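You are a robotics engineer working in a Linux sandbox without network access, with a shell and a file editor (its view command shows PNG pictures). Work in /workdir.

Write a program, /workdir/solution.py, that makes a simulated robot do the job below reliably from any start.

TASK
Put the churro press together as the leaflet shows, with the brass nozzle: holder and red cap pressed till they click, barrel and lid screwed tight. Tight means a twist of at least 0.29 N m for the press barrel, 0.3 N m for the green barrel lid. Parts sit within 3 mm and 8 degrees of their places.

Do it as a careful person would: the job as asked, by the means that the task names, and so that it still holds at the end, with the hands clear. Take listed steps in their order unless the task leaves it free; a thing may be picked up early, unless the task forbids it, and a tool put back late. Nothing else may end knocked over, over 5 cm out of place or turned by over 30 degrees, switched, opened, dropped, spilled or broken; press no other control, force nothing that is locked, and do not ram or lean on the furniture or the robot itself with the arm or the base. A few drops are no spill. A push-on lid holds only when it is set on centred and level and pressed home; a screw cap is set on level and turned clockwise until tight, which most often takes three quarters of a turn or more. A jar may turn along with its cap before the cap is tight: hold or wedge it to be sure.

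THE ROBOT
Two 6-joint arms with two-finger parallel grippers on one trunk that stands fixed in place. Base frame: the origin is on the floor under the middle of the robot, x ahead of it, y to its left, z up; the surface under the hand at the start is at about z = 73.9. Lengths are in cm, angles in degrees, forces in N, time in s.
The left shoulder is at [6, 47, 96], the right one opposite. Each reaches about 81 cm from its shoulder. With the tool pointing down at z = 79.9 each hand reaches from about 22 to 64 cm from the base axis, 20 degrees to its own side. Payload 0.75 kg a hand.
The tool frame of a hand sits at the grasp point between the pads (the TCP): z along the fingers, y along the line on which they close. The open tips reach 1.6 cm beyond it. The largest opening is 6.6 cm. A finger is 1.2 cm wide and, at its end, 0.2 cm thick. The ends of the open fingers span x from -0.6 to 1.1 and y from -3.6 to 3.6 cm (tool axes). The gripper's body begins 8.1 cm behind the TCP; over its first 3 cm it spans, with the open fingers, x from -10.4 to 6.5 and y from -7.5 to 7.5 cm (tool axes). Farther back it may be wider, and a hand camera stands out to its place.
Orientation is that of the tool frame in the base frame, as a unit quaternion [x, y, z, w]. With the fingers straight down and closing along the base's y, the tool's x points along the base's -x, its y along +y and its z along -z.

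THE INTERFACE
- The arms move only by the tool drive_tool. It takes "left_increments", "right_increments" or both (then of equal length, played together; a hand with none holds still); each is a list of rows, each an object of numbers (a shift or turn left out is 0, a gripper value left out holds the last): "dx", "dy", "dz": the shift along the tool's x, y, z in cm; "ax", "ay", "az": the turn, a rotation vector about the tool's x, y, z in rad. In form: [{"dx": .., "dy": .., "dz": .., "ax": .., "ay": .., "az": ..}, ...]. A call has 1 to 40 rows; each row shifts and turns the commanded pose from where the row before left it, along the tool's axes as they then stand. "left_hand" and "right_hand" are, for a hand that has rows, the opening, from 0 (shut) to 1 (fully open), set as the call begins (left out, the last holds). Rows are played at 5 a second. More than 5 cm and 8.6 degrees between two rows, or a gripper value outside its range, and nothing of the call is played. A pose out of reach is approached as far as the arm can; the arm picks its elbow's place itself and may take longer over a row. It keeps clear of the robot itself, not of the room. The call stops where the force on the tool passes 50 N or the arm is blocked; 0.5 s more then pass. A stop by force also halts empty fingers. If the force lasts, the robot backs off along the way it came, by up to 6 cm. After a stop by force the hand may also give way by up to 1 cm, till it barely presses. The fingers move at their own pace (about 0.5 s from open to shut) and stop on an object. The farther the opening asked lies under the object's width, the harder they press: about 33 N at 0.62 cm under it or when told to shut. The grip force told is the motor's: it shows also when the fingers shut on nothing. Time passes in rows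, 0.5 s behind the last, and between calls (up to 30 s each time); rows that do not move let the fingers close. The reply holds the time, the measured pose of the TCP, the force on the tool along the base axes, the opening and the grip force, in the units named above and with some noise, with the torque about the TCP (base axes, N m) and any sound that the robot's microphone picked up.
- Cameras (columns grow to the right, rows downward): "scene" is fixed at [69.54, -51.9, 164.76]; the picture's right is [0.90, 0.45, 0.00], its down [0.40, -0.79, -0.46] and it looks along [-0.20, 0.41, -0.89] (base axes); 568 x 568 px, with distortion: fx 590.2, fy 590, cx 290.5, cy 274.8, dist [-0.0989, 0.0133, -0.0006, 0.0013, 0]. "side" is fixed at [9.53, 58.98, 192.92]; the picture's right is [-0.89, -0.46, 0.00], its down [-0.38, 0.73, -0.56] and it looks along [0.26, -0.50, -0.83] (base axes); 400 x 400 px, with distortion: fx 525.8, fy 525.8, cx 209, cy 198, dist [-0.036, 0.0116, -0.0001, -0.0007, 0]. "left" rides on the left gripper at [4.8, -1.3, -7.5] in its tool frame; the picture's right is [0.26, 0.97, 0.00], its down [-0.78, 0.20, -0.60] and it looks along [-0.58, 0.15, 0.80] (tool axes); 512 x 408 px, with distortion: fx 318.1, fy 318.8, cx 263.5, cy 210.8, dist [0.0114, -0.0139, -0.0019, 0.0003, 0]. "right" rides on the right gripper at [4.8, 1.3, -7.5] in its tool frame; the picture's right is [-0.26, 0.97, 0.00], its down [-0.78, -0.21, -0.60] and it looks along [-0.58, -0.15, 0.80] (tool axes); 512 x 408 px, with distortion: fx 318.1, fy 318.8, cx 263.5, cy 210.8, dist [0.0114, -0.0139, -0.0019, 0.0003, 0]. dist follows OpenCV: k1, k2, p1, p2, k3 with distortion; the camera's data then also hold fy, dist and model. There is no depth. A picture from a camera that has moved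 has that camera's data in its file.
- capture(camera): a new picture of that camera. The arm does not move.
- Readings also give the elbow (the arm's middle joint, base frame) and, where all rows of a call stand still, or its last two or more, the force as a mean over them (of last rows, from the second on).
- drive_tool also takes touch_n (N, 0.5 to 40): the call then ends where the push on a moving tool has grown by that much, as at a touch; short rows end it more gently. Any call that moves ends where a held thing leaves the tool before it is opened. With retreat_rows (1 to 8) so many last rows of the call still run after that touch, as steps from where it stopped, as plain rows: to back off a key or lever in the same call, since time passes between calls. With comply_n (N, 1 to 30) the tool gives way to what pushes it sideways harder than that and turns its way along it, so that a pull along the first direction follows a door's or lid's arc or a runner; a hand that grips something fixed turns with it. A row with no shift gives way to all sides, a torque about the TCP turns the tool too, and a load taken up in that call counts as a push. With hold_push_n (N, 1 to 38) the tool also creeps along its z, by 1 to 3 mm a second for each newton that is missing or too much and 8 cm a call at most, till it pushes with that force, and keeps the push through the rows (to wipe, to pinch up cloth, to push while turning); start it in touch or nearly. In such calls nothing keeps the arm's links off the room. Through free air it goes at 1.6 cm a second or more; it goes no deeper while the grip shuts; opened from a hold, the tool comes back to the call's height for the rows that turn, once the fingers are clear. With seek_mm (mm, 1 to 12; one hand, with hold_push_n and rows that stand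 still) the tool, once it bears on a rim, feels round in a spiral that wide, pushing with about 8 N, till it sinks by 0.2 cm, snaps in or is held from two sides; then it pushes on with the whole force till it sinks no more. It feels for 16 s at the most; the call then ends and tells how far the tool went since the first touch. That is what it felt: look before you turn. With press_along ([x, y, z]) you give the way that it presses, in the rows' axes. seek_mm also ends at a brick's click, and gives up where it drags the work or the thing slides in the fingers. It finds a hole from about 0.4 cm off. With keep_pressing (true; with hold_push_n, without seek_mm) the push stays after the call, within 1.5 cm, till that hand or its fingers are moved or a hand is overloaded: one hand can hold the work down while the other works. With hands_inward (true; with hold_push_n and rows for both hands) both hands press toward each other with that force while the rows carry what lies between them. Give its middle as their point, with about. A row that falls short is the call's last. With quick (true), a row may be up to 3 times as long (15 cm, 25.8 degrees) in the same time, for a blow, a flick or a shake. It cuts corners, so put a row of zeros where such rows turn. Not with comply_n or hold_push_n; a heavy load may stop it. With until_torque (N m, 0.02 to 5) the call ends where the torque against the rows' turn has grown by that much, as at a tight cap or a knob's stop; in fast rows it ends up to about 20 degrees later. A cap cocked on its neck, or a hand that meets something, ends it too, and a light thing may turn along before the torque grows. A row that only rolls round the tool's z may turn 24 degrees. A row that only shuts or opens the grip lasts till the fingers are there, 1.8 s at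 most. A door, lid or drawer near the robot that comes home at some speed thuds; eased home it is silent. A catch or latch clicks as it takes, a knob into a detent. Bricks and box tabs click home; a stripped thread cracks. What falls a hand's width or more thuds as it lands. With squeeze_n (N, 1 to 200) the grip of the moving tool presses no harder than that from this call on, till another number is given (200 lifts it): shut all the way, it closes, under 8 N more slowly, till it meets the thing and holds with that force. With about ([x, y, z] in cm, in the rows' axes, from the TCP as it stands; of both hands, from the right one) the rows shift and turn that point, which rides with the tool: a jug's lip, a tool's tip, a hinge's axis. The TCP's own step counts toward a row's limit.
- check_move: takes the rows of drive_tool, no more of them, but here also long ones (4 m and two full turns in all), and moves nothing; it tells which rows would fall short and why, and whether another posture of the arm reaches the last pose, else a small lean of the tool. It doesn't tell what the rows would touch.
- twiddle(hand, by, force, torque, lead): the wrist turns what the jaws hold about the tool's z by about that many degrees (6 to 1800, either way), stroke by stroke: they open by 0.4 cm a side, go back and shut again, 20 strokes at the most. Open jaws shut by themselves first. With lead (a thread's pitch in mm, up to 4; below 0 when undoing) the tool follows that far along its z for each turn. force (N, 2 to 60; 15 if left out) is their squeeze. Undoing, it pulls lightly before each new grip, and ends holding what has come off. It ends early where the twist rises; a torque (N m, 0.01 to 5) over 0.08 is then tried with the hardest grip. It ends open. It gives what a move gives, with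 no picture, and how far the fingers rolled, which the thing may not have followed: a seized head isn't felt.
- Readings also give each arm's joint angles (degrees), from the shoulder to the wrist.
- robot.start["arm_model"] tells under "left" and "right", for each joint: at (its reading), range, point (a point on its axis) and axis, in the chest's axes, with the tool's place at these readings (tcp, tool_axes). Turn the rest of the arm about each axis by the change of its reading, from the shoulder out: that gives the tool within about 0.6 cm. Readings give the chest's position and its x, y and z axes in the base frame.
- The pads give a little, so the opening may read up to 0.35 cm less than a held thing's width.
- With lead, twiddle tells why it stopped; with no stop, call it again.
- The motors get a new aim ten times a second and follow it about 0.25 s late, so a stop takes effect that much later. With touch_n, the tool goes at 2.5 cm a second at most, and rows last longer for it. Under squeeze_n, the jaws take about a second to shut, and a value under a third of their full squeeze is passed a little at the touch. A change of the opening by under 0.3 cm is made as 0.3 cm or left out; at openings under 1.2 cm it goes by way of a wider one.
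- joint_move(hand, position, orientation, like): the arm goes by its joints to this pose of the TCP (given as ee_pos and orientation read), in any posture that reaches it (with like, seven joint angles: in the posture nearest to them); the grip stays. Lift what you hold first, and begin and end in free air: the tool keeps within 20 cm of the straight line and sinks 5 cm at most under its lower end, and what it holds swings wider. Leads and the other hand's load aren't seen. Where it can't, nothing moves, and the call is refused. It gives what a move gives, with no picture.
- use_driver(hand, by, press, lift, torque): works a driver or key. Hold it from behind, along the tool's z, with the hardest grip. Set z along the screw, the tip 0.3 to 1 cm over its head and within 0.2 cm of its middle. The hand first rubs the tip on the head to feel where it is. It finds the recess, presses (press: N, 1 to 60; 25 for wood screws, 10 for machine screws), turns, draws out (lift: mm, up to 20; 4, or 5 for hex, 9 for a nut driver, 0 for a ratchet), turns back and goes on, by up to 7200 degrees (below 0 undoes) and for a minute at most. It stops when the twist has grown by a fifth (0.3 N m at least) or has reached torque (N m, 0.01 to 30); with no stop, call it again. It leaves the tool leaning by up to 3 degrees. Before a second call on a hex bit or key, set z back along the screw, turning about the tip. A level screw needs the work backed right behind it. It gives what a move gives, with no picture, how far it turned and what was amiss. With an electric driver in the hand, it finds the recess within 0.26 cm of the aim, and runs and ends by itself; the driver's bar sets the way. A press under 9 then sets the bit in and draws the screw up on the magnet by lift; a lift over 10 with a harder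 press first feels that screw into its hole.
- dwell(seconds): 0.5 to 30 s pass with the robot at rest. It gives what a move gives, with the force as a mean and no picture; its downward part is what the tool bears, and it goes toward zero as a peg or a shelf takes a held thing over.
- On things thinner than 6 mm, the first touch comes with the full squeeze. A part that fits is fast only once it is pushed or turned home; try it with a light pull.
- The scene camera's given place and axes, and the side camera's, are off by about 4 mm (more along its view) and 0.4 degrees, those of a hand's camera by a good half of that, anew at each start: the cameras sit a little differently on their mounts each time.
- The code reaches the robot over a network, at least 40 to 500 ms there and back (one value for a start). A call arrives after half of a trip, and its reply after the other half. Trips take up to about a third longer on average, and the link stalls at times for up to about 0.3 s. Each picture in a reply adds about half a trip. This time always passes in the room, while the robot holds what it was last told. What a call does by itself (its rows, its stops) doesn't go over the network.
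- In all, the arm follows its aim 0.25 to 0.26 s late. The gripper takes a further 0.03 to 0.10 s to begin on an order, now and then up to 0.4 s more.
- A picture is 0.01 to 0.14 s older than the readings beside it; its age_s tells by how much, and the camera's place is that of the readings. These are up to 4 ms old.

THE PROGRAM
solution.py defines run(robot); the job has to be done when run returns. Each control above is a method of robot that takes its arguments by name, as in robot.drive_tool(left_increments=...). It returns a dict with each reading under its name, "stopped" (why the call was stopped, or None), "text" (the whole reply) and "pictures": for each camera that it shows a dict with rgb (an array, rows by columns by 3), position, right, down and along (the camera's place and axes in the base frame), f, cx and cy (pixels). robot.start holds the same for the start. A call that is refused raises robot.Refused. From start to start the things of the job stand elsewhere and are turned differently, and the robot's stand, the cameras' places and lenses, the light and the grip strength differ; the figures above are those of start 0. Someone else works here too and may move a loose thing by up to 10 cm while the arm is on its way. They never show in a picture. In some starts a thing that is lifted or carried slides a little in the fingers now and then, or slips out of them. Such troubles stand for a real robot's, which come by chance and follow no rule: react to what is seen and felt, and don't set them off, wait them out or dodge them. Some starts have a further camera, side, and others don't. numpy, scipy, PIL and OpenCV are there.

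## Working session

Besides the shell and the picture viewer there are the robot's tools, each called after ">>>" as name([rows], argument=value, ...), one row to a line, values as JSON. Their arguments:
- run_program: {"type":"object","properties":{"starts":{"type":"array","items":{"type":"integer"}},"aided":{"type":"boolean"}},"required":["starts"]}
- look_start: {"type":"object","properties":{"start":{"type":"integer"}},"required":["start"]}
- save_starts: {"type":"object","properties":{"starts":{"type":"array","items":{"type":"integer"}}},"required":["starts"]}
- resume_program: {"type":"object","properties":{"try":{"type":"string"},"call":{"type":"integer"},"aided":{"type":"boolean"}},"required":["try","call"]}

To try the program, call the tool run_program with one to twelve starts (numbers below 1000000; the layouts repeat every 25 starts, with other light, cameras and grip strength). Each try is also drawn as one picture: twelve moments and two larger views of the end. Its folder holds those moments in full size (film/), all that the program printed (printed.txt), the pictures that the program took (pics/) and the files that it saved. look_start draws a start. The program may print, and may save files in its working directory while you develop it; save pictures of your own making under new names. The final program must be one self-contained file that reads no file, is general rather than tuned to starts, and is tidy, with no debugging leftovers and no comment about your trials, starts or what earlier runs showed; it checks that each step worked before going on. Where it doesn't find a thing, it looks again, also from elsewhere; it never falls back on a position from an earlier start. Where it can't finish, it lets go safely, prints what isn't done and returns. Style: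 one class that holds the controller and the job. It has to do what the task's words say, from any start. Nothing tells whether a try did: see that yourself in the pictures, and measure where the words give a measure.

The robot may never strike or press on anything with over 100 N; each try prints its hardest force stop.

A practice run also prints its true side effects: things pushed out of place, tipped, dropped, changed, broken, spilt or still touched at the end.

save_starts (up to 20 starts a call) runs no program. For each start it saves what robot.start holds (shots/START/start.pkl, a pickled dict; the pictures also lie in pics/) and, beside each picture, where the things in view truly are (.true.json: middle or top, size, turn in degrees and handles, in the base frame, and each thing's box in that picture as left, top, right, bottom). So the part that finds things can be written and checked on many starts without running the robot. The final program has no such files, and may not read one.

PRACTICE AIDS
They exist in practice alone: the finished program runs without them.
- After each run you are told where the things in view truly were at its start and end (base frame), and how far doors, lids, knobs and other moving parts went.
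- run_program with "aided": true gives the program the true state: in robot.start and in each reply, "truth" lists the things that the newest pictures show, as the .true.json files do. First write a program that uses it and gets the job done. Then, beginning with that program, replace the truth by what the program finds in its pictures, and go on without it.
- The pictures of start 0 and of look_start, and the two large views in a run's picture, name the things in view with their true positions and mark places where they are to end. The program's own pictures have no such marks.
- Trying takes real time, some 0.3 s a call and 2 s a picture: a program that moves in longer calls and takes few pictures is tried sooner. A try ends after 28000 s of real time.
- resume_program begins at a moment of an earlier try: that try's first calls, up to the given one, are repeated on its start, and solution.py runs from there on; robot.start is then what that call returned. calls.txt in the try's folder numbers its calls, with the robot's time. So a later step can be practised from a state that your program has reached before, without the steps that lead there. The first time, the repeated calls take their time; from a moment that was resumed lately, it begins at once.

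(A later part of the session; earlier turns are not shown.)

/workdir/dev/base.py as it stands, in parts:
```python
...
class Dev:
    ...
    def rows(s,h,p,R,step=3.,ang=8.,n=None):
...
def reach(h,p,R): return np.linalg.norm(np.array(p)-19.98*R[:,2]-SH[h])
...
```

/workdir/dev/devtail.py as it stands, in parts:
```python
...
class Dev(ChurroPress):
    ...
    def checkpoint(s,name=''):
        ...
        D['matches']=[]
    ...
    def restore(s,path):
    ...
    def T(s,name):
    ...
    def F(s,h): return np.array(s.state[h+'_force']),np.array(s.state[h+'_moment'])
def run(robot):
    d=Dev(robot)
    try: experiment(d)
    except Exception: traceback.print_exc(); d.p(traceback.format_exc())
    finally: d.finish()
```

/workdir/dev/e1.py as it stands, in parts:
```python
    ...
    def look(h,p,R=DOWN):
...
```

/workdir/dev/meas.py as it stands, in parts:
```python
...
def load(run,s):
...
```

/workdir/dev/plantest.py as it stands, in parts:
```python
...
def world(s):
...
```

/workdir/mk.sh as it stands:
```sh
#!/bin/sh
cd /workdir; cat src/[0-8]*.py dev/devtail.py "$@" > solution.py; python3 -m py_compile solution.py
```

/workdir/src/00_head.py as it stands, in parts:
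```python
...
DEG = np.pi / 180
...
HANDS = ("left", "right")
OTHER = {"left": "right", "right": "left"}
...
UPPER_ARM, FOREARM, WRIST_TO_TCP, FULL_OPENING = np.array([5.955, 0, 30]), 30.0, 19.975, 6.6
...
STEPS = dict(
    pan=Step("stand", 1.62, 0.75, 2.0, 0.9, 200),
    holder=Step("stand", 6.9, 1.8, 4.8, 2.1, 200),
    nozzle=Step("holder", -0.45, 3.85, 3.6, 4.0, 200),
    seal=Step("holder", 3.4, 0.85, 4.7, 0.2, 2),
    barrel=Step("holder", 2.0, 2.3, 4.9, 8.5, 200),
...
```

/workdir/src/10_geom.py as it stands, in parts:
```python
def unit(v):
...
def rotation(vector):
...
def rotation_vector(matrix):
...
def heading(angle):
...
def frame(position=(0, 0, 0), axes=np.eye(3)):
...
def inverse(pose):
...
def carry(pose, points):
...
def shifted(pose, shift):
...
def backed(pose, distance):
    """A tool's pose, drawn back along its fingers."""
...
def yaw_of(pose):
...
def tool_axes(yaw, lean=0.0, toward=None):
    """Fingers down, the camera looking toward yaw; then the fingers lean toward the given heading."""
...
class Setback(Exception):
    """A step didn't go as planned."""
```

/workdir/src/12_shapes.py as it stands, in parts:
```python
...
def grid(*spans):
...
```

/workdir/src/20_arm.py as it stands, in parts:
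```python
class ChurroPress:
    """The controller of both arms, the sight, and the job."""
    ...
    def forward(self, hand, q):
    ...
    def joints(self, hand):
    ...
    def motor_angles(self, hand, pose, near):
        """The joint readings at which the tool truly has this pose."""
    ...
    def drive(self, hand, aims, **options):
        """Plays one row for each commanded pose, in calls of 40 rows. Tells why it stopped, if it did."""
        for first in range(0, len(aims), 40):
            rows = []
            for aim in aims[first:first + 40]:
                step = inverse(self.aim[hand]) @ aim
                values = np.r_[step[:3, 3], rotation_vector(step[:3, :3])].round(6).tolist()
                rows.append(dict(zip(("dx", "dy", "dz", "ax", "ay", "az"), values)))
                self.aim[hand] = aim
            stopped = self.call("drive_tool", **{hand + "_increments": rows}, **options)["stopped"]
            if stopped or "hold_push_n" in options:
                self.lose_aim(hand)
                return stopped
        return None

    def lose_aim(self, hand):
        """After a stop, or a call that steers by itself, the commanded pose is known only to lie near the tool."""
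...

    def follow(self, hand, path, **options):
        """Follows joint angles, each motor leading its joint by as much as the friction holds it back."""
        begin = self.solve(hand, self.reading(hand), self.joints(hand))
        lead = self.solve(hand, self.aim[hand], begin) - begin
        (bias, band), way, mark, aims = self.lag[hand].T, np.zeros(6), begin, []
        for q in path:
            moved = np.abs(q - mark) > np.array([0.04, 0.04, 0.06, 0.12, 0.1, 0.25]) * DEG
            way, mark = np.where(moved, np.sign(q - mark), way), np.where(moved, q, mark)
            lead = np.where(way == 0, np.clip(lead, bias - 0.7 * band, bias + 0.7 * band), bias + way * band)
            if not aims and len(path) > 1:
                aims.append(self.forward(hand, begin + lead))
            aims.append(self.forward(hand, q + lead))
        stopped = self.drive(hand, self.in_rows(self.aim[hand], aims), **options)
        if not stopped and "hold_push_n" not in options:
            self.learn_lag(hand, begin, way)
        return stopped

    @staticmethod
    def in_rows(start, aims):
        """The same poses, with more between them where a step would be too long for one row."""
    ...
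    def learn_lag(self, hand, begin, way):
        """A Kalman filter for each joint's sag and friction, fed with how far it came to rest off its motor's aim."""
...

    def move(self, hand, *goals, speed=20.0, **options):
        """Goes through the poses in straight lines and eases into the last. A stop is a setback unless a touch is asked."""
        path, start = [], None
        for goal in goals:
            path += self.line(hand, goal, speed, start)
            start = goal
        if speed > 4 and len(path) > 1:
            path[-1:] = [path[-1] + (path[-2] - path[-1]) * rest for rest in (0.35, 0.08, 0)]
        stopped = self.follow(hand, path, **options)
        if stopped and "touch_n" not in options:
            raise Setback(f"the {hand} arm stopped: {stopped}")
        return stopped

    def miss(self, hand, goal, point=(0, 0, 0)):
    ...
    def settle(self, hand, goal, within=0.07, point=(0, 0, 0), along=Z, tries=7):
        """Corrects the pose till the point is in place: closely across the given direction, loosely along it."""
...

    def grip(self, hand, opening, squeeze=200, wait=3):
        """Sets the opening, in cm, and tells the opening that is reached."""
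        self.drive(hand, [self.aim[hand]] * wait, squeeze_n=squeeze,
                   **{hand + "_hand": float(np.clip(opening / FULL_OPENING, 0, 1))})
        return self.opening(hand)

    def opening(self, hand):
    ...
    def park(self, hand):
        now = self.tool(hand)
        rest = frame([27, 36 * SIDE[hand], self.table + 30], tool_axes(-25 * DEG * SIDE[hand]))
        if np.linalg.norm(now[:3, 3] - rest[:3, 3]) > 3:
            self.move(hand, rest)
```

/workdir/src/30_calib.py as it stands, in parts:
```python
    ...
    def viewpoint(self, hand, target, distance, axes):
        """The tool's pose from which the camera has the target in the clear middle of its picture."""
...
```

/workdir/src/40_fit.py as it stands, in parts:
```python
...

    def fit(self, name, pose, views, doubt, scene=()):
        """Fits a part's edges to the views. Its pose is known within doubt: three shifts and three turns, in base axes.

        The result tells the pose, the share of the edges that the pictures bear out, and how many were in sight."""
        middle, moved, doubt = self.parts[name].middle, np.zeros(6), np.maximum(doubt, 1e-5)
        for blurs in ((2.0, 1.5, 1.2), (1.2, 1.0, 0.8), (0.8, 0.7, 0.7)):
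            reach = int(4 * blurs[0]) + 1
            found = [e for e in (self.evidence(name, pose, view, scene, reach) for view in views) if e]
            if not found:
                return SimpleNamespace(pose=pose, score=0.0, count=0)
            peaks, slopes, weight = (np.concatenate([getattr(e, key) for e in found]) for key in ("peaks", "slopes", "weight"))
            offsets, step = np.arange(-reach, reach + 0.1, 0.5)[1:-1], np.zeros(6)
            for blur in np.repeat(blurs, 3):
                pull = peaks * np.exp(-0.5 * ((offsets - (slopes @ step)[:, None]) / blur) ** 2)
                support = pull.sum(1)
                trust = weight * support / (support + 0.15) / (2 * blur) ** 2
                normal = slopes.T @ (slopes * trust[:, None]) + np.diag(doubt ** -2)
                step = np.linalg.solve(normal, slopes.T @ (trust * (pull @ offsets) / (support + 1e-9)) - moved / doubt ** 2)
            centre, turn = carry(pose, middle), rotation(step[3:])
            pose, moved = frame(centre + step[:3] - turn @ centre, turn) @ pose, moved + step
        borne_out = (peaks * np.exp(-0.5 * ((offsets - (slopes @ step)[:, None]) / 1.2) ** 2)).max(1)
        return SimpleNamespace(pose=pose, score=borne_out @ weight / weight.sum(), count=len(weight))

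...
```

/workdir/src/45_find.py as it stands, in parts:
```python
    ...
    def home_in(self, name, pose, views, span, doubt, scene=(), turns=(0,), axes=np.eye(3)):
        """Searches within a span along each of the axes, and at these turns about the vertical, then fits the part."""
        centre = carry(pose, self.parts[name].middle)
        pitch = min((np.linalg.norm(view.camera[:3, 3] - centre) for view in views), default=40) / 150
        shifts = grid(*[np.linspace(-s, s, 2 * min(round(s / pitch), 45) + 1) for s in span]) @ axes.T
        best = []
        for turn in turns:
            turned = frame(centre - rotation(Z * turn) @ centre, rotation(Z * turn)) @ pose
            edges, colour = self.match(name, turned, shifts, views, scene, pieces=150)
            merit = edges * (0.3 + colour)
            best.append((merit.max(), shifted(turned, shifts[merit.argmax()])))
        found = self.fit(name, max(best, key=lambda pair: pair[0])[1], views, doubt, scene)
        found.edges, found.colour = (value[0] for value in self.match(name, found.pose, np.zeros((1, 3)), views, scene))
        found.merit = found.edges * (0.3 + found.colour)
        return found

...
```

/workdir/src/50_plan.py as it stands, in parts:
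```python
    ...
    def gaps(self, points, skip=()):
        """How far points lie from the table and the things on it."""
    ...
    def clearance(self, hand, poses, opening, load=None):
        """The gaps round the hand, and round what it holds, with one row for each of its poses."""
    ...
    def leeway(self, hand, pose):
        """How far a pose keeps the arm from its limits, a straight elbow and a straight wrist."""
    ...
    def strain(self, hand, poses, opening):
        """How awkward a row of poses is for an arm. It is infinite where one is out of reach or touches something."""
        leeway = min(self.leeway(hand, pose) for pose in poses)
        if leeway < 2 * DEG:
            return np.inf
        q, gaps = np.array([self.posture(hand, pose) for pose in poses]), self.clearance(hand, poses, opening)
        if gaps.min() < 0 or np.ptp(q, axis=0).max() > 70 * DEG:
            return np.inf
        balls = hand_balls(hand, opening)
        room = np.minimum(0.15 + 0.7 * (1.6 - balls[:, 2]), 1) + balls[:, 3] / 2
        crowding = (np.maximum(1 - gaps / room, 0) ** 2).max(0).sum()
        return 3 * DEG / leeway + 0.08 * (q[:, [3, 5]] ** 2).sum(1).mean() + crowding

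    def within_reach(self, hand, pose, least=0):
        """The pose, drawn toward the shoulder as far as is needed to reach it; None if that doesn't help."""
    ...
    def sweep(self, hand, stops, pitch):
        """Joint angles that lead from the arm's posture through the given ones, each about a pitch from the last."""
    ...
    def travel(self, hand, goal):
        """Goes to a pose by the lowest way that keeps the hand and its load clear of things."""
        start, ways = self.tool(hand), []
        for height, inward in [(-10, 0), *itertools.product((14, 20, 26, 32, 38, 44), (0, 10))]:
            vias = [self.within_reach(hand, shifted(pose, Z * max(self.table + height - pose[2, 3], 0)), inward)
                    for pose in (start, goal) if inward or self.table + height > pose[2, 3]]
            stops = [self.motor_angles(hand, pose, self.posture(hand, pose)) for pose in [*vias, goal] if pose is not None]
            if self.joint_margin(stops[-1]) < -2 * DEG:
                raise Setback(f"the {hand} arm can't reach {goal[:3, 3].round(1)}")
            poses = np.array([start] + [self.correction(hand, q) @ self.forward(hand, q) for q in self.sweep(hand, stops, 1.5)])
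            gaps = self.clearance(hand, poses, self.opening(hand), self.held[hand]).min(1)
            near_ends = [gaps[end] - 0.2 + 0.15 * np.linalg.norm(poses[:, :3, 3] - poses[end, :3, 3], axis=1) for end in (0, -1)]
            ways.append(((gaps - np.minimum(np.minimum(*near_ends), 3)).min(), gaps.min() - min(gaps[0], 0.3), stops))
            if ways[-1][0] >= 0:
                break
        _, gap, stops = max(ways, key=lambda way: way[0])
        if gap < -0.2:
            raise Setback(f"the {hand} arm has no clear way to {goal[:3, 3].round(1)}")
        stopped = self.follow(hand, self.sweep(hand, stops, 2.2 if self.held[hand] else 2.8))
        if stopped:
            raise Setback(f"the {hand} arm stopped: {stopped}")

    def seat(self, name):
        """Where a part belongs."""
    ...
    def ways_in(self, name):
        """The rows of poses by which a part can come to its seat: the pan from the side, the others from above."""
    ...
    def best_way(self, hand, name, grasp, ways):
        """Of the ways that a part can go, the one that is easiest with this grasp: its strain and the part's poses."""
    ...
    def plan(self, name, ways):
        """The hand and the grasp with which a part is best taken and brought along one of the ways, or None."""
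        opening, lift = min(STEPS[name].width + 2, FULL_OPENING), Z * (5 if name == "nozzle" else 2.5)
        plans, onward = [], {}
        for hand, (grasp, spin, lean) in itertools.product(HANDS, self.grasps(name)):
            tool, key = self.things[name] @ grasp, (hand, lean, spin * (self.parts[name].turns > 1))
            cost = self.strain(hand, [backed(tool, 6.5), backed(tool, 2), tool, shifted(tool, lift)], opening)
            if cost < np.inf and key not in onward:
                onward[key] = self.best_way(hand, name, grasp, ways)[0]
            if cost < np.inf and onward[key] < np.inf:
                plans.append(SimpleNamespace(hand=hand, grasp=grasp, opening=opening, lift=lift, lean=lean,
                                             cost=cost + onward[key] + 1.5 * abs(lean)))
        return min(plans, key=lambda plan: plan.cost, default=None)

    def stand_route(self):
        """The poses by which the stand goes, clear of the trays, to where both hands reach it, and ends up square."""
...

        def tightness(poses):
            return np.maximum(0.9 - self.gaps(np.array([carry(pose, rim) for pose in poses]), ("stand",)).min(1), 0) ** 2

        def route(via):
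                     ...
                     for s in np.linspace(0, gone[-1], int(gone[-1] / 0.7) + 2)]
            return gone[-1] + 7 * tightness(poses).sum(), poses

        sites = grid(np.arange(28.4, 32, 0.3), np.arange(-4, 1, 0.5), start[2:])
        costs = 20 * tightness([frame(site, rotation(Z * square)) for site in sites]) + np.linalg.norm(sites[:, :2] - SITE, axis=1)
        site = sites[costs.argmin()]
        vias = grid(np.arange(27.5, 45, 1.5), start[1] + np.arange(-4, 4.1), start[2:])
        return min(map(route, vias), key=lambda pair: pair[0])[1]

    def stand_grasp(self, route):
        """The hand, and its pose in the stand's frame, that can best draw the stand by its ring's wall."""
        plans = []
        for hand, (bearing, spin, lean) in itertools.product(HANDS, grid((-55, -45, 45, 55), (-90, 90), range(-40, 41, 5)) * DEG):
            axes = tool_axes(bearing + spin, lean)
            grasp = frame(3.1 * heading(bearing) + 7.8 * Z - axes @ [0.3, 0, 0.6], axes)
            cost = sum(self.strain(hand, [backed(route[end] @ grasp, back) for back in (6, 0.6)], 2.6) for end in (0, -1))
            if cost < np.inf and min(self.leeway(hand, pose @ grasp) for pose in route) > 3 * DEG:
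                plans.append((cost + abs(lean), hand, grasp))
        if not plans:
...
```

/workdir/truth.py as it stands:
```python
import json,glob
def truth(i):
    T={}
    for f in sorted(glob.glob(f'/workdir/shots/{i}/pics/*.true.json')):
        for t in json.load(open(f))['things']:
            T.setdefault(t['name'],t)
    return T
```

```bash
cd /workdir && python3 - <<'E'
p='src/50_plan.py'; s=open(p).read()
s=s.replace("""        for hand, (bearing, spin, lean) in itertools.product(HANDS, grid((-55, -45, 45, 55), (-90, 90), range(-40, 41, 5)) * DEG):
""","""        choices = grid((-75, -65, -55, -45, 45, 55, 65, 75), (-90, 90), range(-40, 41, 5)) * DEG
        for hand, (bearing, spin, lean) in itertools.product(HANDS, choices):
""").replace("cost + abs(lean), hand, grasp","cost + abs(lean) + 2 * abs(bearing), hand, grasp")
open(p,'w').write(s)
p='src/20_arm.py'; s=open(p).read()
s=s.replace('''    def follow(self, hand, path, **options):
        """Follows joint angles, each motor leading its joint by as much as the friction holds it back."""''','''    def follow(self, hand, path, free=True):
        """Follows joint angles, each motor leading its joint by as much as the friction holds it back.

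        A move through free air also teaches how much that is."""''')
s=s.replace('''        stopped = self.drive(hand, self.in_rows(self.aim[hand], aims), **options)
        if not stopped and "hold_push_n" not in options:
            self.learn_lag(hand, begin, way)
        return stopped
''','''        self.drive(hand, self.in_rows(self.aim[hand], aims))
        if free:
            self.learn_lag(hand, begin, way)

    def strive(self, hand, *poses):
        """Aims the motors at these poses, so that the arm presses like a spring where something holds it off them."""
        aims = [self.forward(hand, self.motor_angles(hand, pose, self.joints(hand)) + self.lag[hand][:, 0]) for pose in poses]
        self.drive(hand, self.in_rows(self.aim[hand], aims))
''')
s=s.replace('''in calls of 40 rows. Tells why it stopped, if it did."""''','''in calls of 40 rows. A stop is a setback."""''')
s=s.replace('''            if stopped or "hold_push_n" in options:
                self.lose_aim(hand)
                return stopped
        return None
''','''            if stopped or "hold_push_n" in options:
                self.lose_aim(hand)
            if stopped:
                raise Setback(f"the {hand} arm {stopped}")
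''')
s=s.replace('''    def move(self, hand, *goals, speed=20.0, **options):
        """Goes through the poses in straight lines and eases into the last. A stop is a setback unless a touch is asked."""''','''    def move(self, hand, *goals, speed=20.0, free=True):
        """Goes through the poses in straight lines and eases into the last."""''')
s=s.replace('''        stopped = self.follow(hand, path, **options)
        if stopped and "touch_n" not in options:
            raise Setback(f"the {hand} arm stopped: {stopped}")
        return stopped
''','''        self.follow(hand, path, free)
''')
s=s.replace('''    def grip(self''','''    def advance(self, hand, goal, step=1.2):
        """Goes to the goal in short steps, and halts where something holds the tool up. Tells how far it fell short."""
        way = self.miss(hand, goal)
        for rest in np.linspace(1, 0, int(np.linalg.norm(way) / step) + 2)[1:]:
            self.move(hand, shifted(goal, -rest * way), speed=2, free=False)
            if self.miss(hand, shifted(goal, -rest * way)) @ unit(way) > 0.5:
                break
        return self.miss(hand, goal) @ unit(way)

    def grip(self''')
s=s.replace("            self.move(hand, rest)","            self.travel(hand, rest)")
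open(p,'w').write(s)
p='src/50_plan.py'; s=open(p).read()
s=s.replace('''        stopped = self.follow(hand, self.sweep(hand, stops, 2.2 if self.held[hand] else 2.8))
        if stopped:
            raise Setback(f"the {hand} arm stopped: {stopped}")
''','''        self.follow(hand, self.sweep(hand, stops, 2.2 if self.held[hand] else 2.8))
''')
open(p,'w').write(s)
p='src/45_find.py'; s=open(p).read()
s+='''
    def scene(self, name, pose):
        """The things, resting or held, that may hide a part at this pose."""
        loads = [(load.name, self.tool(hand) @ load.pose) for hand, load in self.held.items() if load]
        return [(other, place) for other, place in [*self.things.items(), *loads] if other != name and self.parts[other].colour
                and np.linalg.norm((carry(place, self.parts[other].middle) - pose[:3, 3])[:2]) < self.parts[other].size + 12]

    def sight(self, name, views, span=1.0, turns=(0,)):
        """Updates the pose of a thing from views of its place. Tells whether it is still there."""
        part, pose = self.parts[name], self.things[name]
        tilt = 0.04 if name == "nozzle" or abs(pose[2, 2]) < 0.7 else 0.004
        doubt = [0.5, 0.5, 0.15, tilt, tilt, 0.05 * (part.turns > 1 or abs(pose[2, 2]) < 0.7)]
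        found = self.home_in(name, pose, views, (span, span, 0), doubt, self.scene(name, pose), turns)
        self.p('sight', name, found.score, found.edges, found.colour, (found.pose - pose)[:3, 3], found.pose[:3, 2])
        if found.merit > 0.18:
            self.things[name] = found.pose
        return found.merit > 0.18
'''
open(p,'w').write(s)
E
cat > src/60_job.py <<'E'

    # ------------------------------------------------------------------ the job

    def start_job(self):
        self.done = []

    def reach_in(self, hand, tool, opening):
        """Brings the opened fingers from above to a grasp."""
        self.grip(hand, opening)
        self.move(hand, backed(tool, 2.5), speed=8)
        self.settle(hand, backed(tool, 2.5), 0.15)
        if self.advance(hand, tool, 1.3) > 0.5:
            raise Setback("something is in the fingers' way")
        for _ in range(3):
            if np.linalg.norm(self.miss(hand, tool)) > 0.1:
                self.move(hand, tool, speed=1.5, free=False)

    def draw_stand(self):
        """Draws the stand by its ring to the site."""
        route = self.stand_route()
        hand, grasp = self.stand_grasp(route)
        self.travel(hand, backed(route[0] @ grasp, 6))
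        self.sight("stand", [self.look(hand)])
        self.reach_in(hand, self.things["stand"] @ grasp, 2.6)
        self.p('width', self.grip(hand, 0, wait=5))
        marks, wish = np.array(route) @ grasp, shifted(self.tool(hand), 0.5 * Z)
        for _ in range(2 * len(route)):
            tool = self.tool(hand)
            nearest = np.linalg.norm(marks[:, :2, 3] - tool[:2, 3], axis=1).argmin()
            mark = marks[min(nearest + 2, len(marks) - 1)]
            miss, turn = (mark - tool)[:3, 3] * [1, 1, 0], yaw_of(mark @ inverse(tool))
            self.p(nearest, miss, turn / DEG, 'lead', (wish - tool)[:3, 3], rotation_vector(wish[:3, :3] @ tool[:3, :3].T) / DEG, *self.F(hand), self.T('stand')[0], self.T('stand')[1] / DEG)
            if nearest + 2 >= len(marks) and np.linalg.norm(miss) < 0.3:
                break
            across = unit(np.cross(Z, tool[:3, 3] - self.shoulder[hand]))
            lift = np.clip(0.02 * (self.state[hand + "_force"][2] + 2), -0.1, 0.3)
            step = 0.8 * miss + 0.7 * across * (miss @ across) + lift * Z
            wish = frame(wish[:3, 3] + step, rotation(Z * np.clip(0.6 * turn, -3 * DEG, 3 * DEG)) @ wish[:3, :3])
            self.strive(hand, shifted(wish, -step / 2), wish)
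        self.strive(hand, *[shifted(self.tool(hand), (wish - self.tool(hand))[:3, 3] * rest) for rest in (0.6, 0.3, 0)])
        self.grip(hand, 2.4)
        self.things["stand"] = route[nearest]
        self.move(hand, backed(self.tool(hand), 6), speed=6)
        self.grip(hand, FULL_OPENING)
        self.sight("stand", [self.look(hand)], 2, np.arange(-24, 25, 3) * DEG)
E
cat > dev/e11.py <<'E'
def begin(d):
    s=int(os.getcwd().split('start')[-1]); d.restore(f'/workdir/runs/012_start{s}/ck_42.pkl'); d.things=pickle.load(open(f'/workdir/ck/things{s}.pkl','rb'))
def experiment(d):
    begin(d); d.draw_stand(); S=d.things['stand']; d.p(S[:3,3],yaw_of(S)/DEG,d.T('stand')); d.checkpoint()
E
./mk.sh dev/e11.py; python3 dev/plantest.py 3 16 8
```

```text
3 [29.6 -2.5] NONE l0 1.2|r0 0.4|l10 1.3|l0 0.5|r40 2.5|r10 0.9|r0 1.3|r0 0.9|r0 0.5
16 [29.6 -2.5] r25 l0 1.0|r0 0.5|l10 1.1|l0 0.5|r20 1.1|r20 1.1|r0 1.3|r10 1.1|r0 0.6
8 [29.6 -2.5] l10 l0 1.2|r0 0.6|l10 1.3|l0 0.5|bar NONE|r10 0.9|r0 1.4|r0 1.0|r0 0.5
```

>>> resume_program(try="runs/012_start22", call=42, aided=true)

```text
start 22: the program ran to its end; ended at 145 s after 49 calls; force stops 0; side effects: none; picture: runs/014_start22/film.png
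truly, at the start (base frame, cm): green press stand middle [49.3, 13.4, 79.3], turned -81.0 degrees; drip pan middle [48.7, 44.2, 77.0], turned -88.0 degrees; brass star nozzle middle [56.8, 30.6, 78.0], turned 49.0 degrees; red seal ring middle [40.3, 38.8, 76.0], turned -88.0 degrees; plunger middle [54.5, -13.5, 82.4], turned -33.0 degrees; wooden palm disc middle [58.0, -20.4, 76.4], turned -81.0 degrees; nozzle holder middle [41.8, -3.4, 77.3], turned 53.0 degrees; press barrel middle [52.8, -7.6, 78.3], turned -120.0 degrees; green barrel lid middle [46.2, -16.0, 76.6], turned 78.0 degrees; red end cap middle [44.0, -25.8, 76.4], turned 178.0 degrees; plain steel nozzle middle [44.4, 30.7, 78.1], turned -88.0 degrees; nozzle tray middle [47.2, 37.3, 77.3], turned -88.0 degrees; plunger tray middle [51.2, -12.5, 75.6], turned -81.0 degrees; churro press leaflet middle [76.7, 16.4, 88.2], turned -91.0 degrees
truly, at the end (base frame, cm): green press stand middle [29.9, -0.3, 79.3], turned -91.0 degrees; drip pan middle [48.7, 44.2, 77.0], turned -88.0 degrees; brass star nozzle middle [56.8, 30.6, 78.0], turned 49.0 degrees; red seal ring middle [40.3, 38.8, 76.0], turned -88.0 degrees; plunger middle [54.6, -13.5, 82.4], turned -33.0 degrees; wooden palm disc middle [58.1, -20.5, 76.4], turned -82.0 degrees; nozzle holder middle [42.0, -3.4, 77.3], turned 52.0 degrees; press barrel middle [53.0, -7.7, 78.3], turned -121.0 degrees; green barrel lid middle [46.3, -16.0, 76.6], turned 78.0 degrees; red end cap middle [44.0, -25.8, 76.4], turned 178.0 degrees; plunger tray middle [51.4, -12.6, 75.6], turned -82.0 degrees; plain steel nozzle middle [44.4, 30.7, 78.1], turned -88.0 degrees; nozzle tray middle [47.2, 37.3, 77.3], turned -88.0 degrees; red napkin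 middle [59.7, -40.9, 77.5], its own corners [[51.1, -34.9, 75.0], [52.2, -45.3, 75.0], [59.9, -50.6, 72.8], [70.3, -33.0, 75.1]], 29% lying open
truly, parts that move: front door knob turns from 0 (shut) to 55 (open) degrees: -0 at the start, -0 to -0 on the way, -0 at the end; front door latch bolt slides from 0 (shut) to 13 (open) mm: -0 at the start, -0 to -0 on the way, -0 at the end
```

```bash
cd /workdir; awk 'NR<5||NR%3==0' runs/014_start22/dev.txt | cut -c1-190; tail -4 runs/014_start22/dev.txt | cut -c1-190
```

```text
[44 92s] sight stand 0.58 0.33 0.72 [-0.02  0.09  0.13] [0.01 0.   1.  ]
[51 102s] width 1.36
[51 102s] 0 [-1.35 -0.32 -0.  ] -0.91 lead [0.  0.  0.5] [0. 0. 0.] [ 3.3 -1.7  3.6] [0.04 0.18 0.12] [49.3 13.4 79.3] -81.0
[52 103s] 0 [-1.1  -0.43 -0.  ] -1.76 lead [-1.25 -0.96  0.58] [-0.1   0.77 -1.4 ] [ 21.1 -10.6  -5.2] [-0.01  0.18 -0.02] [49.1 13.5 79.3] -81.0
[54 105s] 2 [-1.04 -0.34 -0.  ] -2.08 lead [-2.69 -2.6   0.44] [-0.77  0.94 -2.94] [18.3 -3.5 -3.5] [-0.04 -0.08 -0.02] [47.8 13.2 79.3] -79.0
[57 108s] 8 [-1.19  0.53 -0.  ] -2.01 lead [-3.18 -2.66  0.38] [-0.97  1.6  -3.99] [22.1 -5.9 -4.5] [ 0.01 -0.04  0.27] [43.9 11.5 79.3] -80.0
[60 111s] 15 [-1.11  0.14  0.  ] -1.74 lead [-2.87 -1.99  0.45] [-0.52  1.36 -3.74] [18.1 -6.  -0.5] [-0.11 -0.3   0.43] [39.  11.  79.3] -86.0
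[63 114s] 23 [-1.72  0.17  0.  ] -0.2 lead [-2.98 -1.85  0.61] [-1.06  1.32 -3.48] [18.1 -6.7 -4.1] [-0.09 -0.01  0.08] [34.2  9.9 79.3] -89.0
[66 117s] 31 [ 0.09 -1.24  0.  ] 0.34 lead [-2.74 -1.33  0.59] [-1.    1.52 -2.97] [17.3 -9.2 -5.5] [-0.07  0.05  0.18] [28.8  8.9 79.3] -90.0
[69 120s] 36 [ 0.79 -1.41  0.  ] 1.93 lead [ 0.88 -0.74  0.59] [-2.07 -0.49  0.78] [-11.1  16.3   0.4] [ 0.07 -0.18 -0.05] [28.3  5.7 79.3] -90.0
[72 124s] 40 [-0.3  -1.21  0.  ] -0.89 lead [-0.63 -1.69  0.64] [-2.61 -0.23 -0.63] [-7.6 19.6 -0.1] [-0.01  0.13 -0.12] [29.7  2.7 79.3] -88.0
[75 127s] 45 [0.37 0.19 0.  ] -0.42 lead [-1.62 -1.79  0.65] [-1.81  0.27 -2.01] [-6.6 22.8  0.4] [-0.15 -0.14  0.07] [29.2 -0.8 79.3] -89.0
[78 130s] 45 [0.32 0.3  0.  ] 0.81 lead [-0.02 -0.75  0.76] [-1.85  0.15 -1.03] [-9.  16.2 -0.7] [ 0.02 -0.16  0.44] [29.2 -0.8 79.3] -89.0
[81 133s] 45 [0.29 0.29 0.  ] 1.06 lead [1.43 0.35 0.85] [-1.57 -0.38  0.9 ] [-6.2  2.4 -2.3] [ 0.08 -0.34  0.23] [29.2 -0.8 79.3] -89.0
[84 136s] 45 [0.23 0.23 0.  ] 0.96 lead [2.66 1.26 0.89] [-1.3  -0.65  2.58] [ -1.3 -14.4   0.1] [ 0.43 -0.22  0.12] [29.3 -0.8 79.3] -90.0
[91 144s] sight stand 0.58 0.32 0.69 [0.29 0.34 0.26] [0.01 0.   1.  ]
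[86 138s] 45 [-0.07  0.1   0.  ] 0.7 lead [3.1  1.7  0.99] [-0.69 -1.04  3.47] [ -2.1 -14.6  -0.1] [ 0.23 -0.11 -0.1 ] [29.6 -0.7 79.3] -90.0
[91 144s] sight stand 0.58 0.32 0.69 [0.29 0.34 0.26] [0.01 0.   1.  ]
[91 144s] [28.69 -0.16 75.09] -0.61 (array([29.9, -0.3, 79.3]), -1.5882496193148399, 0)
[91 144s] CHECKPOINT 
```

```bash
cd /workdir && cat > /tmp/a.py <<'E'
__name__='x'
exec(open('/workdir/dev/plantest.py').read())
d=world(3); route=d.stand_route(); R=[]
for hand, (bearing, spin, lean) in itertools.product(HANDS, grid((-75,-65,-55, -45, 45, 55,65,75), (-90, 90), range(-40, 41, 5)) * DEG):
    axes = tool_axes(bearing + spin, lean)
    g = frame(3.1 * heading(bearing) + 7.8 * Z - axes @ [0.3, 0, 0.6], axes)
    P=[backed(route[e]@g,b) for e in (0,-1) for b in (6,.6)]; L=[round(d.leeway(hand,p)/DEG) for p in P]
    if min(L[:2])>=2: R.append((abs(lean),hand,np.round([bearing/DEG,spin/DEG,lean/DEG]),L,d.clearance(hand,P,2.6).min(1)))
for r in sorted(R,key=lambda r:r[0])[:8]: print(*r[1:])
E
python3 /tmp/a.py
```

```text
left [ 45. -90. -25.] [3, 3, 18, 17] [ 3.24 -0.08  7.06  3.35]
left [ 45. -90. -30.] [6, 5, 18, 14] [ 3.01 -0.12  6.46  2.21]
left [45. 90. 30.] [9, 6, 19, 15] [ 2.82 -0.06  6.69  2.96]
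left [55. 90. 30.] [9, 6, 18, 17] [ 2.81 -0.06  6.83  2.81]
left [65. 90. 30.] [8, 3, 17, 16] [ 2.81 -0.06  6.82  2.79]
right [-55.  90. -30.] [8, 2, 20, 15] [ 3.01 -0.12  6.54  2.21]
right [-45. -90.  30.] [9, 5, 14, 9] [ 2.81 -0.06  6.69  2.96]
right [-45.  90. -30.] [9, 6, 13, 8] [ 3.01 -0.12  6.46  2.21]
```

```bash
cd /workdir && python3 - <<'E'
p='src/50_plan.py'; s=open(p).read()
s=s.replace("for back in (6, 0.6)]","for back in (6, 1.2)]")
s=s.replace("""        def tightness(poses):
            return np.maximum(0.9 - self""","""        def tightness(poses, room):
            return np.maximum(room - self""").replace("7 * tightness(poses).sum()","7 * tightness(poses, 1.5).sum()").replace("for site in sites]) + np","for site in sites], 1.0) + np").replace("np.arange(27.5, 45, 1.5)","np.arange(27, 45, 1.5)")
open(p,'w').write(s)
p='src/40_fit.py'; s=open(p).read()
s=s.replace('''    def fit(self, name, pose, views, doubt, scene=()):
        """Fits a part's edges to the views. Its pose is known within doubt: three shifts and three turns, in base axes.''','''    def fit(self, name, pose, views, doubt, scene=(), axes=np.eye(3)):
        """Fits a part's edges to the views. Its pose is known within doubt: three shifts and three turns, in these axes.''')
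s=s.replace("""        middle, moved, doubt = self.parts[name].middle, np.zeros(6), np.maximum(doubt, 1e-5)
""","""        middle, moved, spread = self.parts[name].middle, np.zeros(6), np.kron(np.eye(2), axes) / np.maximum(doubt, 1e-5)
        prior = spread @ spread.T
""").replace("+ np.diag(doubt ** -2)","+ prior").replace("- moved / doubt ** 2)","- prior @ moved)")
open(p,'w').write(s)
p='src/45_find.py'; s=open(p).read()
s=s.replace("views, doubt, scene)\n        found.edges","views, doubt, scene, axes)\n        found.edges")
open(p,'w').write(s)
p='src/60_job.py'; s=open(p).read()
s=s.replace("""            self.p(nearest, miss, turn / DEG, 'lead', (wish - tool)[:3, 3], rotation_vector(wish[:3, :3] @ tool[:3, :3].T) / DEG, *self.F(hand), self.T('stand')[0], self.T('stand')[1] / DEG)
            if nearest + 2 >= len(marks) and np.linalg.norm(miss) < 0.3:""","""            if nearest + 2 >= len(marks) and np.linalg.norm(miss) < 0.6:""")
s+='''
    def views_of(self, hand, target, distance, slants):
        """Views of a place from slants: pairs of a turn off the arm's own bearing and a lean, in degrees."""
        x, y, _ = target - self.shoulder[hand]
        views = []
        self.park(OTHER[hand])
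        for turn, lean in np.array(slants) * DEG:
            pose = self.within_reach(hand, self.viewpoint(hand, target, distance, tool_axes(np.arctan2(y, x) + turn, lean)))
            if pose is not None and self.clearance(hand, [pose], FULL_OPENING).min() > 2:
                self.travel(hand, pose)
                views.append(self.look(hand))
        return views

    def measure_stand(self):
        """Each hand measures the stand from three sides, and the left arm's calibration is made to agree with the right's."""
        places = []
        for hand in ("right", "left"):
            views = self.views_of(hand, carry(self.things["stand"], 6 * Z), 20, ((-70, 0), (0, 10), (70, 0)))
            if not self.sight("stand", views):
                raise Setback("the stand isn't where it was drawn to")
            places.append(self.things["stand"][:3, 3])
        self.error["left"][12:15] += places[0] - places[1]
        self.things["stand"] = frame(places[0], rotation(Z * yaw_of(self.things["stand"])))

    def take(self, name, ways):
        """Picks a part up with a grasp that suits one of the ways, and tells the hand."""
        plan = self.plan(name, ways)
        hand = plan.hand
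        self.p('TAKE', name, hand, plan.lean / DEG)
        self.park(OTHER[hand])
        self.travel(hand, backed(self.things[name] @ plan.grasp, 6.5))
        if not self.sight(name, [self.look(hand)]):
            raise Setback(f"the {name} isn't where it was")
        tool = self.things[name] @ plan.grasp
        self.reach_in(hand, tool, plan.opening)
        width = self.grip(hand, 0, STEPS[name].squeeze, wait=8)
        self.p('width', width, self.state[hand + '_grip_force'], self.miss(hand, tool))
        if abs(width - STEPS[name].width) > 0.6:
            raise Setback(f"the {name} isn't gripped")
        self.held[hand] = SimpleNamespace(name=name, pose=inverse(self.tool(hand)) @ self.things.pop(name))
        self.move(hand, shifted(tool, plan.lift), speed=4)
        self.check_load(hand)
        return hand

    def check_load(self, hand):
        """Finds how the part sits in the fingers."""
        load, view = self.held[hand], self.look(hand)
        doubt = [0.3, 0.1, 0.2, 0.01, 0.05, 0.03 * (self.parts[load.name].turns > 1)]
        found = self.home_in(load.name, view.tool @ load.pose, [view], (0.4, 0.15, 0.4), doubt, axes=view.tool[:3, :3])
        new = inverse(view.tool) @ found.pose
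        self.p('load', load.name, found.score, found.edges, found.colour, new[:3, 3], (new - load.pose)[:3, 3], rotation_vector(new[:3, :3] @ load.pose[:3, :3].T) / DEG)
        load.pose = new
        return view

    def bring(self, hand, ways):
        """Carries the held part to where one of the ways begins. Tells the tool's poses along that way."""
        load = self.held[hand]
        cost, way = self.best_way(hand, load.name, inverse(load.pose), ways)
        self.p('bring', cost)
        self.travel(hand, shifted(way[0], Z) @ inverse(load.pose))
        self.check_load(hand)
        return [pose @ inverse(load.pose) for pose in way]

    def let_go(self, hand):
        """Opens the fingers and draws them back."""
        load, tool = self.held[hand], self.tool(hand)
        self.strive(hand, tool)
        self.grip(hand, self.opening(hand) + 1.2)
        self.things[load.name], self.held[hand] = tool @ load.pose, None
        self.move(hand, backed(tool, 2), speed=3)
        self.grip(hand, FULL_OPENING, wait=1)
        self.move(hand, self.within_reach(hand, backed(tool, 6.5)), speed=6)
'''
open(p,'w').write(s)
p='dev/devtail.py'; s=open(p).read()
s=s.replace("def run(robot):","""    def rel(s,n):
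        N=dict(pan='drip pan',holder='nozzle holder',nozzle='brass star nozzle',seal='red seal ring',barrel='press barrel',plunger='plunger',lid='green barrel lid',disc='wooden palm disc',cap='red end cap')
        if N[n] not in s.truth: return None
        t=s.truth[N[n]]; S=s.truth['green press stand']; R=rotation(Z*(S['yaw']+90)*DEG)
        return 'true',R.T@(np.array(t['centre'])-S['centre'])+[1+1.8*(n=='pan'),0,4.35-t['size'][2]/2],t['yaw']-S['yaw'],t['tilt']
    def bel(s,h):
        P=inverse(s.things['stand'])@s.tool(h)@s.held[h].pose; return 'believed',P[:3,3],P[:2,2]/DEG
def begin(d,run=None):
    s=int(os.getcwd().split('start')[-1])
    if run: d.restore(f'/workdir/runs/{run[0]:03d}_start{s}/ck_{run[1]}.pkl')
    else: d.restore(f'/workdir/runs/012_start{s}/ck_42.pkl'); d.things=pickle.load(open(f'/workdir/ck/things{s}.pkl','rb'))
def run(robot):""")
open(p,'w').write(s)
E
cat > dev/e12.py <<'E'
def experiment(d):
    begin(d,(14,91)); d.measure_stand(); d.checkpoint()
    h=d.take('pan',d.ways_in('pan')); W=d.bring(h,d.ways_in('pan')); pt=d.held[h].pose[:3,3]
    d.move(h,W[0]); d.settle(h,W[0],.1,pt); d.move(h,W[1],speed=5); d.settle(h,W[1],.04,pt); d.check_load(h); d.p(d.rel('pan'),d.bel(h)); d.checkpoint()
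    low=shifted(W[1],Z*((W[2]-W[1])[2,3]-.1)); d.p(d.advance(h,low,.8),d.bel(h),d.F(h)); d.check_load(h); d.p(d.rel('pan'))
    d.p(d.advance(h,shifted(W[2],.3*d.things['stand'][:3,0])),d.bel(h),d.F(h)); d.let_go(h); d.sight('pan',[d.look(h)]); d.p(d.rel('pan'),(inverse(d.things['stand'])@d.things['pan'])[:3,3]); d.checkpoint()
    n='holder'; h=d.take(n,d.ways_in(n)); W=d.bring(h,d.ways_in(n)); pt=d.held[h].pose[:3,3]
    o=shifted(W[-1],(STEPS[n].entry+.35)*Z); d.move(h,o,speed=3); d.settle(h,o,.04,pt); d.check_load(h); d.p(d.rel(n),d.bel(h)); d.checkpoint()
    for z in (1.1,.6,.2,-.2):
        d.p(z,d.advance(h,shifted(W[-1],z*Z)),d.bel(h),d.F(h),d.rel(n))
    d.checkpoint()
E
./mk.sh dev/e12.py
```

```text
(no output)
```

>>> resume_program(try="runs/014_start22", call=91, aided=true)

```text
start 22: the program ran to its end; ended at 276 s after 82 calls; force stops 0; side effects: cp holder is still touched; picture: runs/015_start22/film.png
truly, at the start (base frame, cm): green press stand middle [49.3, 13.4, 79.3], turned -81.0 degrees; drip pan middle [48.7, 44.2, 77.0], turned -88.0 degrees; brass star nozzle middle [56.8, 30.6, 78.0], turned 49.0 degrees; red seal ring middle [40.3, 38.8, 76.0], turned -88.0 degrees; plunger middle [54.5, -13.5, 82.4], turned -33.0 degrees; wooden palm disc middle [58.0, -20.4, 76.4], turned -81.0 degrees; nozzle holder middle [41.8, -3.4, 77.3], turned 53.0 degrees; press barrel middle [52.8, -7.6, 78.3], turned -120.0 degrees; green barrel lid middle [46.2, -16.0, 76.6], turned 78.0 degrees; red end cap middle [44.0, -25.8, 76.4], turned 178.0 degrees; plain steel nozzle middle [44.4, 30.7, 78.1], turned -88.0 degrees; nozzle tray middle [47.2, 37.3, 77.3], turned -88.0 degrees; plunger tray middle [51.2, -12.5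, 75.6], turned -81.0 degrees; churro press leaflet middle [76.7, 16.4, 88.2], turned -91.0 degrees
truly, at the end (base frame, cm): green press stand middle [29.9, -0.3, 79.3], turned -91.0 degrees; drip pan middle [26.1, -0.2, 78.0], turned -91.0 degrees; brass star nozzle middle [56.8, 30.6, 78.0], turned 49.0 degrees; red seal ring middle [40.3, 38.8, 76.0], turned -88.0 degrees; plunger middle [54.6, -13.5, 82.4], turned -33.0 degrees; wooden palm disc middle [58.1, -20.5, 76.4], turned -82.0 degrees; nozzle holder middle [28.9, -0.3, 84.1], turned 88.0 degrees; press barrel middle [53.0, -7.7, 78.3], turned -121.0 degrees; green barrel lid middle [46.3, -16.0, 76.6], turned 78.0 degrees; red end cap middle [44.0, -25.8, 76.4], turned 178.0 degrees; plunger tray middle [51.4, -12.6, 75.6], turned -82.0 degrees; plain steel nozzle middle [44.4, 30.7, 78.1], turned -88.0 degrees; nozzle tray middle [47.2, 37.3, 77.3], turned -88.0 degrees
```

```bash
cd /workdir && cat > log.sh <<'E'
#!/bin/sh
# log.sh [run number] : prints dev.txt compactly
r=$(ls -d /workdir/runs/${1}* | tail -1); echo $r; sed -e 's/array(//g; s/np.float64//g; s/[(),'"'"']//g; s/  */ /g; s/\[ /[/g; s/ \]/]/g' $r/dev.txt | cut -c1-${2:-200}
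E
chmod +x log.sh; ./log.sh
```

```text
/workdir/runs/015_start22
[98 161s] sight stand 0.59 0.52 0.85 [0.03 -0.04 -0.2] [0. -0. 1.]
[105 181s] sight stand 0.57 0.54 0.77 [-0.02 -0.01 0.07] [0.01 0. 1.]
[105 181s] CHECKPOINT 
[105 181s] TAKE pan left 0.0
[107 186s] sight pan 0.76 0.52 0.74 [0.07 -0.02 -0.06] [0. 0. 1.]
[116 198s] width 2.08 32.6 [-0.03 -0.04 0.07]
[118 200s] load pan 0.59 0.22 0.57 [-6.33 -0.13 2.45] [-0.06 -0.11 0.02] [0.22 -0.39 0.62]
[118 200s] bring 0.77
[120 207s] load pan 0.53 0.24 0.52 [-6.3 -0.11 2.58] [0.03 0.02 0.13] [0.13 0.09 -0.37]
[135 221s] load pan 0.35 0.11 0.43 [-6.19 -0.12 3.03] [0.11 -0.01 0.45] [0.19 0.89 0.05]
[135 221s] true [-1.7 0.02 2.85] 0.0 1 believed [-1.69 0.03 2.42] [1.19 0.2]
[135 221s] CHECKPOINT 
[137 224s] 0.16 believed [-1.56 -0.15 1.27] [0.52 0.55] [0.8 -3. 1.5] [0.11 0.02 -0.04]
[138 224s] load pan 0.38 0.15 0.59 [-6.57 -0.08 3.16] [-0.38 0.04 0.14] [-0.33 1.18 -0.03]
[138 224s] true [-1.5 0.02 1.95] 1.0 3
[139 226s] 0.31 believed [-0.69 -0.02 1.06] [1.93 -0.14] [-4.9 8.9 0.5] [-0.13 -0.08 0.03]
[145 233s] sight pan 0.52 0.39 0.7 [-0.21 0.05 0.38] [0.03 -0. 1.]
[145 233s] true [-1. 0.03 1.65] 0.0 0 [-0.9 0.03 1.44]
[145 233s] CHECKPOINT 
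[145 233s] TAKE holder right 0.0
[148 242s] sight holder 0.62 0.42 0.7 [0.24 0.07 -0.12] [0. 0. 1.]
[156 256s] width 4.73 33.2 [0.21 0.21 0.42]
[158 257s] load holder 0.62 0.41 0.65 [-0.03 0.01 3.22] [-0.02 -0.12 -0.06] [0.05 -0.67 -0.9]
[158 257s] bring inf
[160 262s] load holder 0.61 0.39 0.67 [-0.07 0.04 3.32] [-0.04 0.03 0.09] [-0.07 -0.08 0.03]
[169 270s] load holder 0.57 0.38 0.66 [-0.09 0.05 3.29] [-0.03 0.01 -0.03] [-0.09 -0.12 0.03]
[169 270s] true [-0.1 0.08 9.15] 179.0 1 believed [-0. 0.16 9.02] [-0.14 -0.25]
[169 270s] CHECKPOINT 
[170 272s] 1.1 0.07 believed [0.03 0.12 8.09] [-0.18 -0.67] [1.5 1.9 1.9] [-0.13 -0.01 0.06] true [-0.1 -0.02 8.25] 179.0 0
[171 273s] 0.6 0.15 believed [0.01 -0. 7.69] [0.07 -0.4] [-4.8 -9.3 -0.2] [-0.03 0.04 0.02] true [-0.1 -0.12 7.85] 179.0 1
[172 274s] 0.2 0.38 believed [0.07 0.06 7.51] [-0.03 -0.45] [-4.8 -10.4 2.7] [-0.08 0.08 -0.12] true [0. -0.02 7.65] 179.0 0
[173 276s] -0.2 0.61 believed [0.08 0.05 7.34] [-0.17 -0.66] [-4.8 -7.9 8.9] [0.16 -0.05 0.04] true [0. -0.02 7.45] 179.0 1
[173 276s] CHECKPOINT 
```

```bash
cd /workdir && python3 - <<'E'
p='src/50_plan.py'; s=open(p).read()
s=s.replace('''It is infinite where one is out of reach or touches something."""''','''It is over 50 where one touches something, infinite if out of reach."""''')
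s=s.replace("if gaps.min() < 0 or np.ptp","if np.ptp").replace("+ crowding\n","+ crowding + 50 * (gaps.min() < 0)\n")
s=s.replace("cost < np.inf and key","cost < 50 and key").replace("cost < np.inf and onward[key] < np.inf","cost < 50 and onward[key] < 50").replace("if cost < np.inf and min","if cost < 50 and min")
open(p,'w').write(s)
p='dev/devtail.py'; s=open(p).read()
s=s.replace("    def rel(s,n):","""    def move(s,h,*g,**k):
        m=s.miss(h,g[-1]); ChurroPress.move(s,h,*g,**k)
        with open('moves.txt','a') as f: print(s.ncall,h[0],m,'->',s.miss(h,g[-1]),k.get('free',True)*1,s.lag[h][:,0]/DEG,s.lag[h][:,1]/DEG,file=f)
    def rel(s,n):""")
open(p,'w').write(s)
E
cat > dev/e13.py <<'E'
def experiment(d):
    begin(d,(15,173)); h='right'; n='holder'
    d.drive(h,[d.aim[h]]*15,hold_push_n=36); d.p(d.bel(h),d.F(h),d.rel(n)); d.p([k for k in d.state if not k.startswith(('left','right'))])
    d.let_go(h); d.sight(n,[d.look(h)]); d.p(d.rel(n),(inverse(d.things['stand'])@d.things[n])[:3,3]); d.checkpoint()
    d.things[n]=d.seat(n)
    for n in ('nozzle','seal'):
        h=d.take(n,d.ways_in(n)); W=d.bring(h,d.ways_in(n)); pt=d.held[h].pose[:3,3]
        o=shifted(W[-1],(STEPS[n].entry+.35)*Z); d.move(h,o,speed=3); d.settle(h,o,.04,pt); d.check_load(h); d.p(d.rel(n),d.bel(h)); d.checkpoint()
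        d.p(d.advance(h,W[-1]),d.bel(h),d.F(h),d.rel(n))
        d.let_go(h); d.sight(n,[d.look(h)]); d.p(d.rel(n),(inverse(d.things['stand'])@d.things[n])[:3,3]); d.checkpoint()
E
./mk.sh dev/e13.py
```

```text
(no output)
```

>>> resume_program(try="runs/015_start22", call=173, aided=true)

```text
start 22: the program ran to its end; ended at 354 s after 47 calls; force stops 0; side effects: cp seal is still touched; picture: runs/016_start22/film.png
truly, at the start (base frame, cm): green press stand middle [49.3, 13.4, 79.3], turned -81.0 degrees; drip pan middle [48.7, 44.2, 77.0], turned -88.0 degrees; brass star nozzle middle [56.8, 30.6, 78.0], turned 49.0 degrees; red seal ring middle [40.3, 38.8, 76.0], turned -88.0 degrees; plunger middle [54.5, -13.5, 82.4], turned -33.0 degrees; wooden palm disc middle [58.0, -20.4, 76.4], turned -81.0 degrees; nozzle holder middle [41.8, -3.4, 77.3], turned 53.0 degrees; press barrel middle [52.8, -7.6, 78.3], turned -120.0 degrees; green barrel lid middle [46.2, -16.0, 76.6], turned 78.0 degrees; red end cap middle [44.0, -25.8, 76.4], turned 178.0 degrees; plain steel nozzle middle [44.4, 30.7, 78.1], turned -88.0 degrees; nozzle tray middle [47.2, 37.3, 77.3], turned -88.0 degrees; plunger tray middle [51.2, -12.5, 75.6], turned -81.0 degrees; churro press leaflet middle [76.7, 16.4, 88.2], turned -91.0 degrees
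truly, at the end (base frame, cm): green press stand middle [30.0, 0.2, 79.3], turned -93.0 degrees; drip pan middle [26.2, 0.4, 78.0], turned -93.0 degrees; brass star nozzle middle [29.0, 0.1, 84.3], turned 3.0 degrees; red seal ring middle [40.2, 38.8, 76.0], turned -88.0 degrees; plunger middle [54.7, -13.5, 82.4], turned -33.0 degrees; wooden palm disc middle [58.1, -20.5, 76.4], turned -82.0 degrees; nozzle holder middle [28.9, 0.1, 84.0], turned 86.0 degrees; press barrel middle [53.0, -7.7, 78.3], turned -121.0 degrees; green barrel lid middle [46.4, -15.9, 76.6], turned 78.0 degrees; red end cap middle [44.0, -25.8, 76.4], turned 177.0 degrees; nozzle tray middle [47.2, 37.3, 77.3], turned -88.0 degrees; plain steel nozzle middle [44.4, 30.7, 78.1], turned -88.0 degrees; white washing tub middle [56.6, 61.9, 77.5], turned -88.0 degrees; small teal t-shirt middle [56.7, 62.7, 78.8], its own corners (two of the hem, then the upper outer ends) [[50.1, 62.3, 75.5], [54.8, 62.8, 75.5], [60.4, 53.9, 76.2], [51.8, 67.5, 75.5]], the middle of its top edge [65.9, 60.8, 75.5], 18% lying open; churro press leaflet middle [76.7, 16.4, 88.2], turned -91.0 degrees; red napkin middle [59.7, -40.9, 77.5], its own corners [[51.1, -34.9, 75.0], [52.2, -45.3, 75.0], [59.9, -50.6, 72.8], [70.3, -33.0, 75.1]], 29% lying open
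Traceback (most recent call last):
  File "solution.py", line 1183, in run
    try: experiment(d)
         ~~~~~~~~~~^^^
  File "solution.py", line 1192, in experiment
    h=d.take(n,d.ways_in(n)); W=d.bring(h,d.ways_in(n)); pt=d.held[h].pose[:3,3]
  File "solution.py", line 1095, in take
    raise Setback(f"the {name} isn't gripped")
<run_path>.Setback: the seal isn't gripped
```

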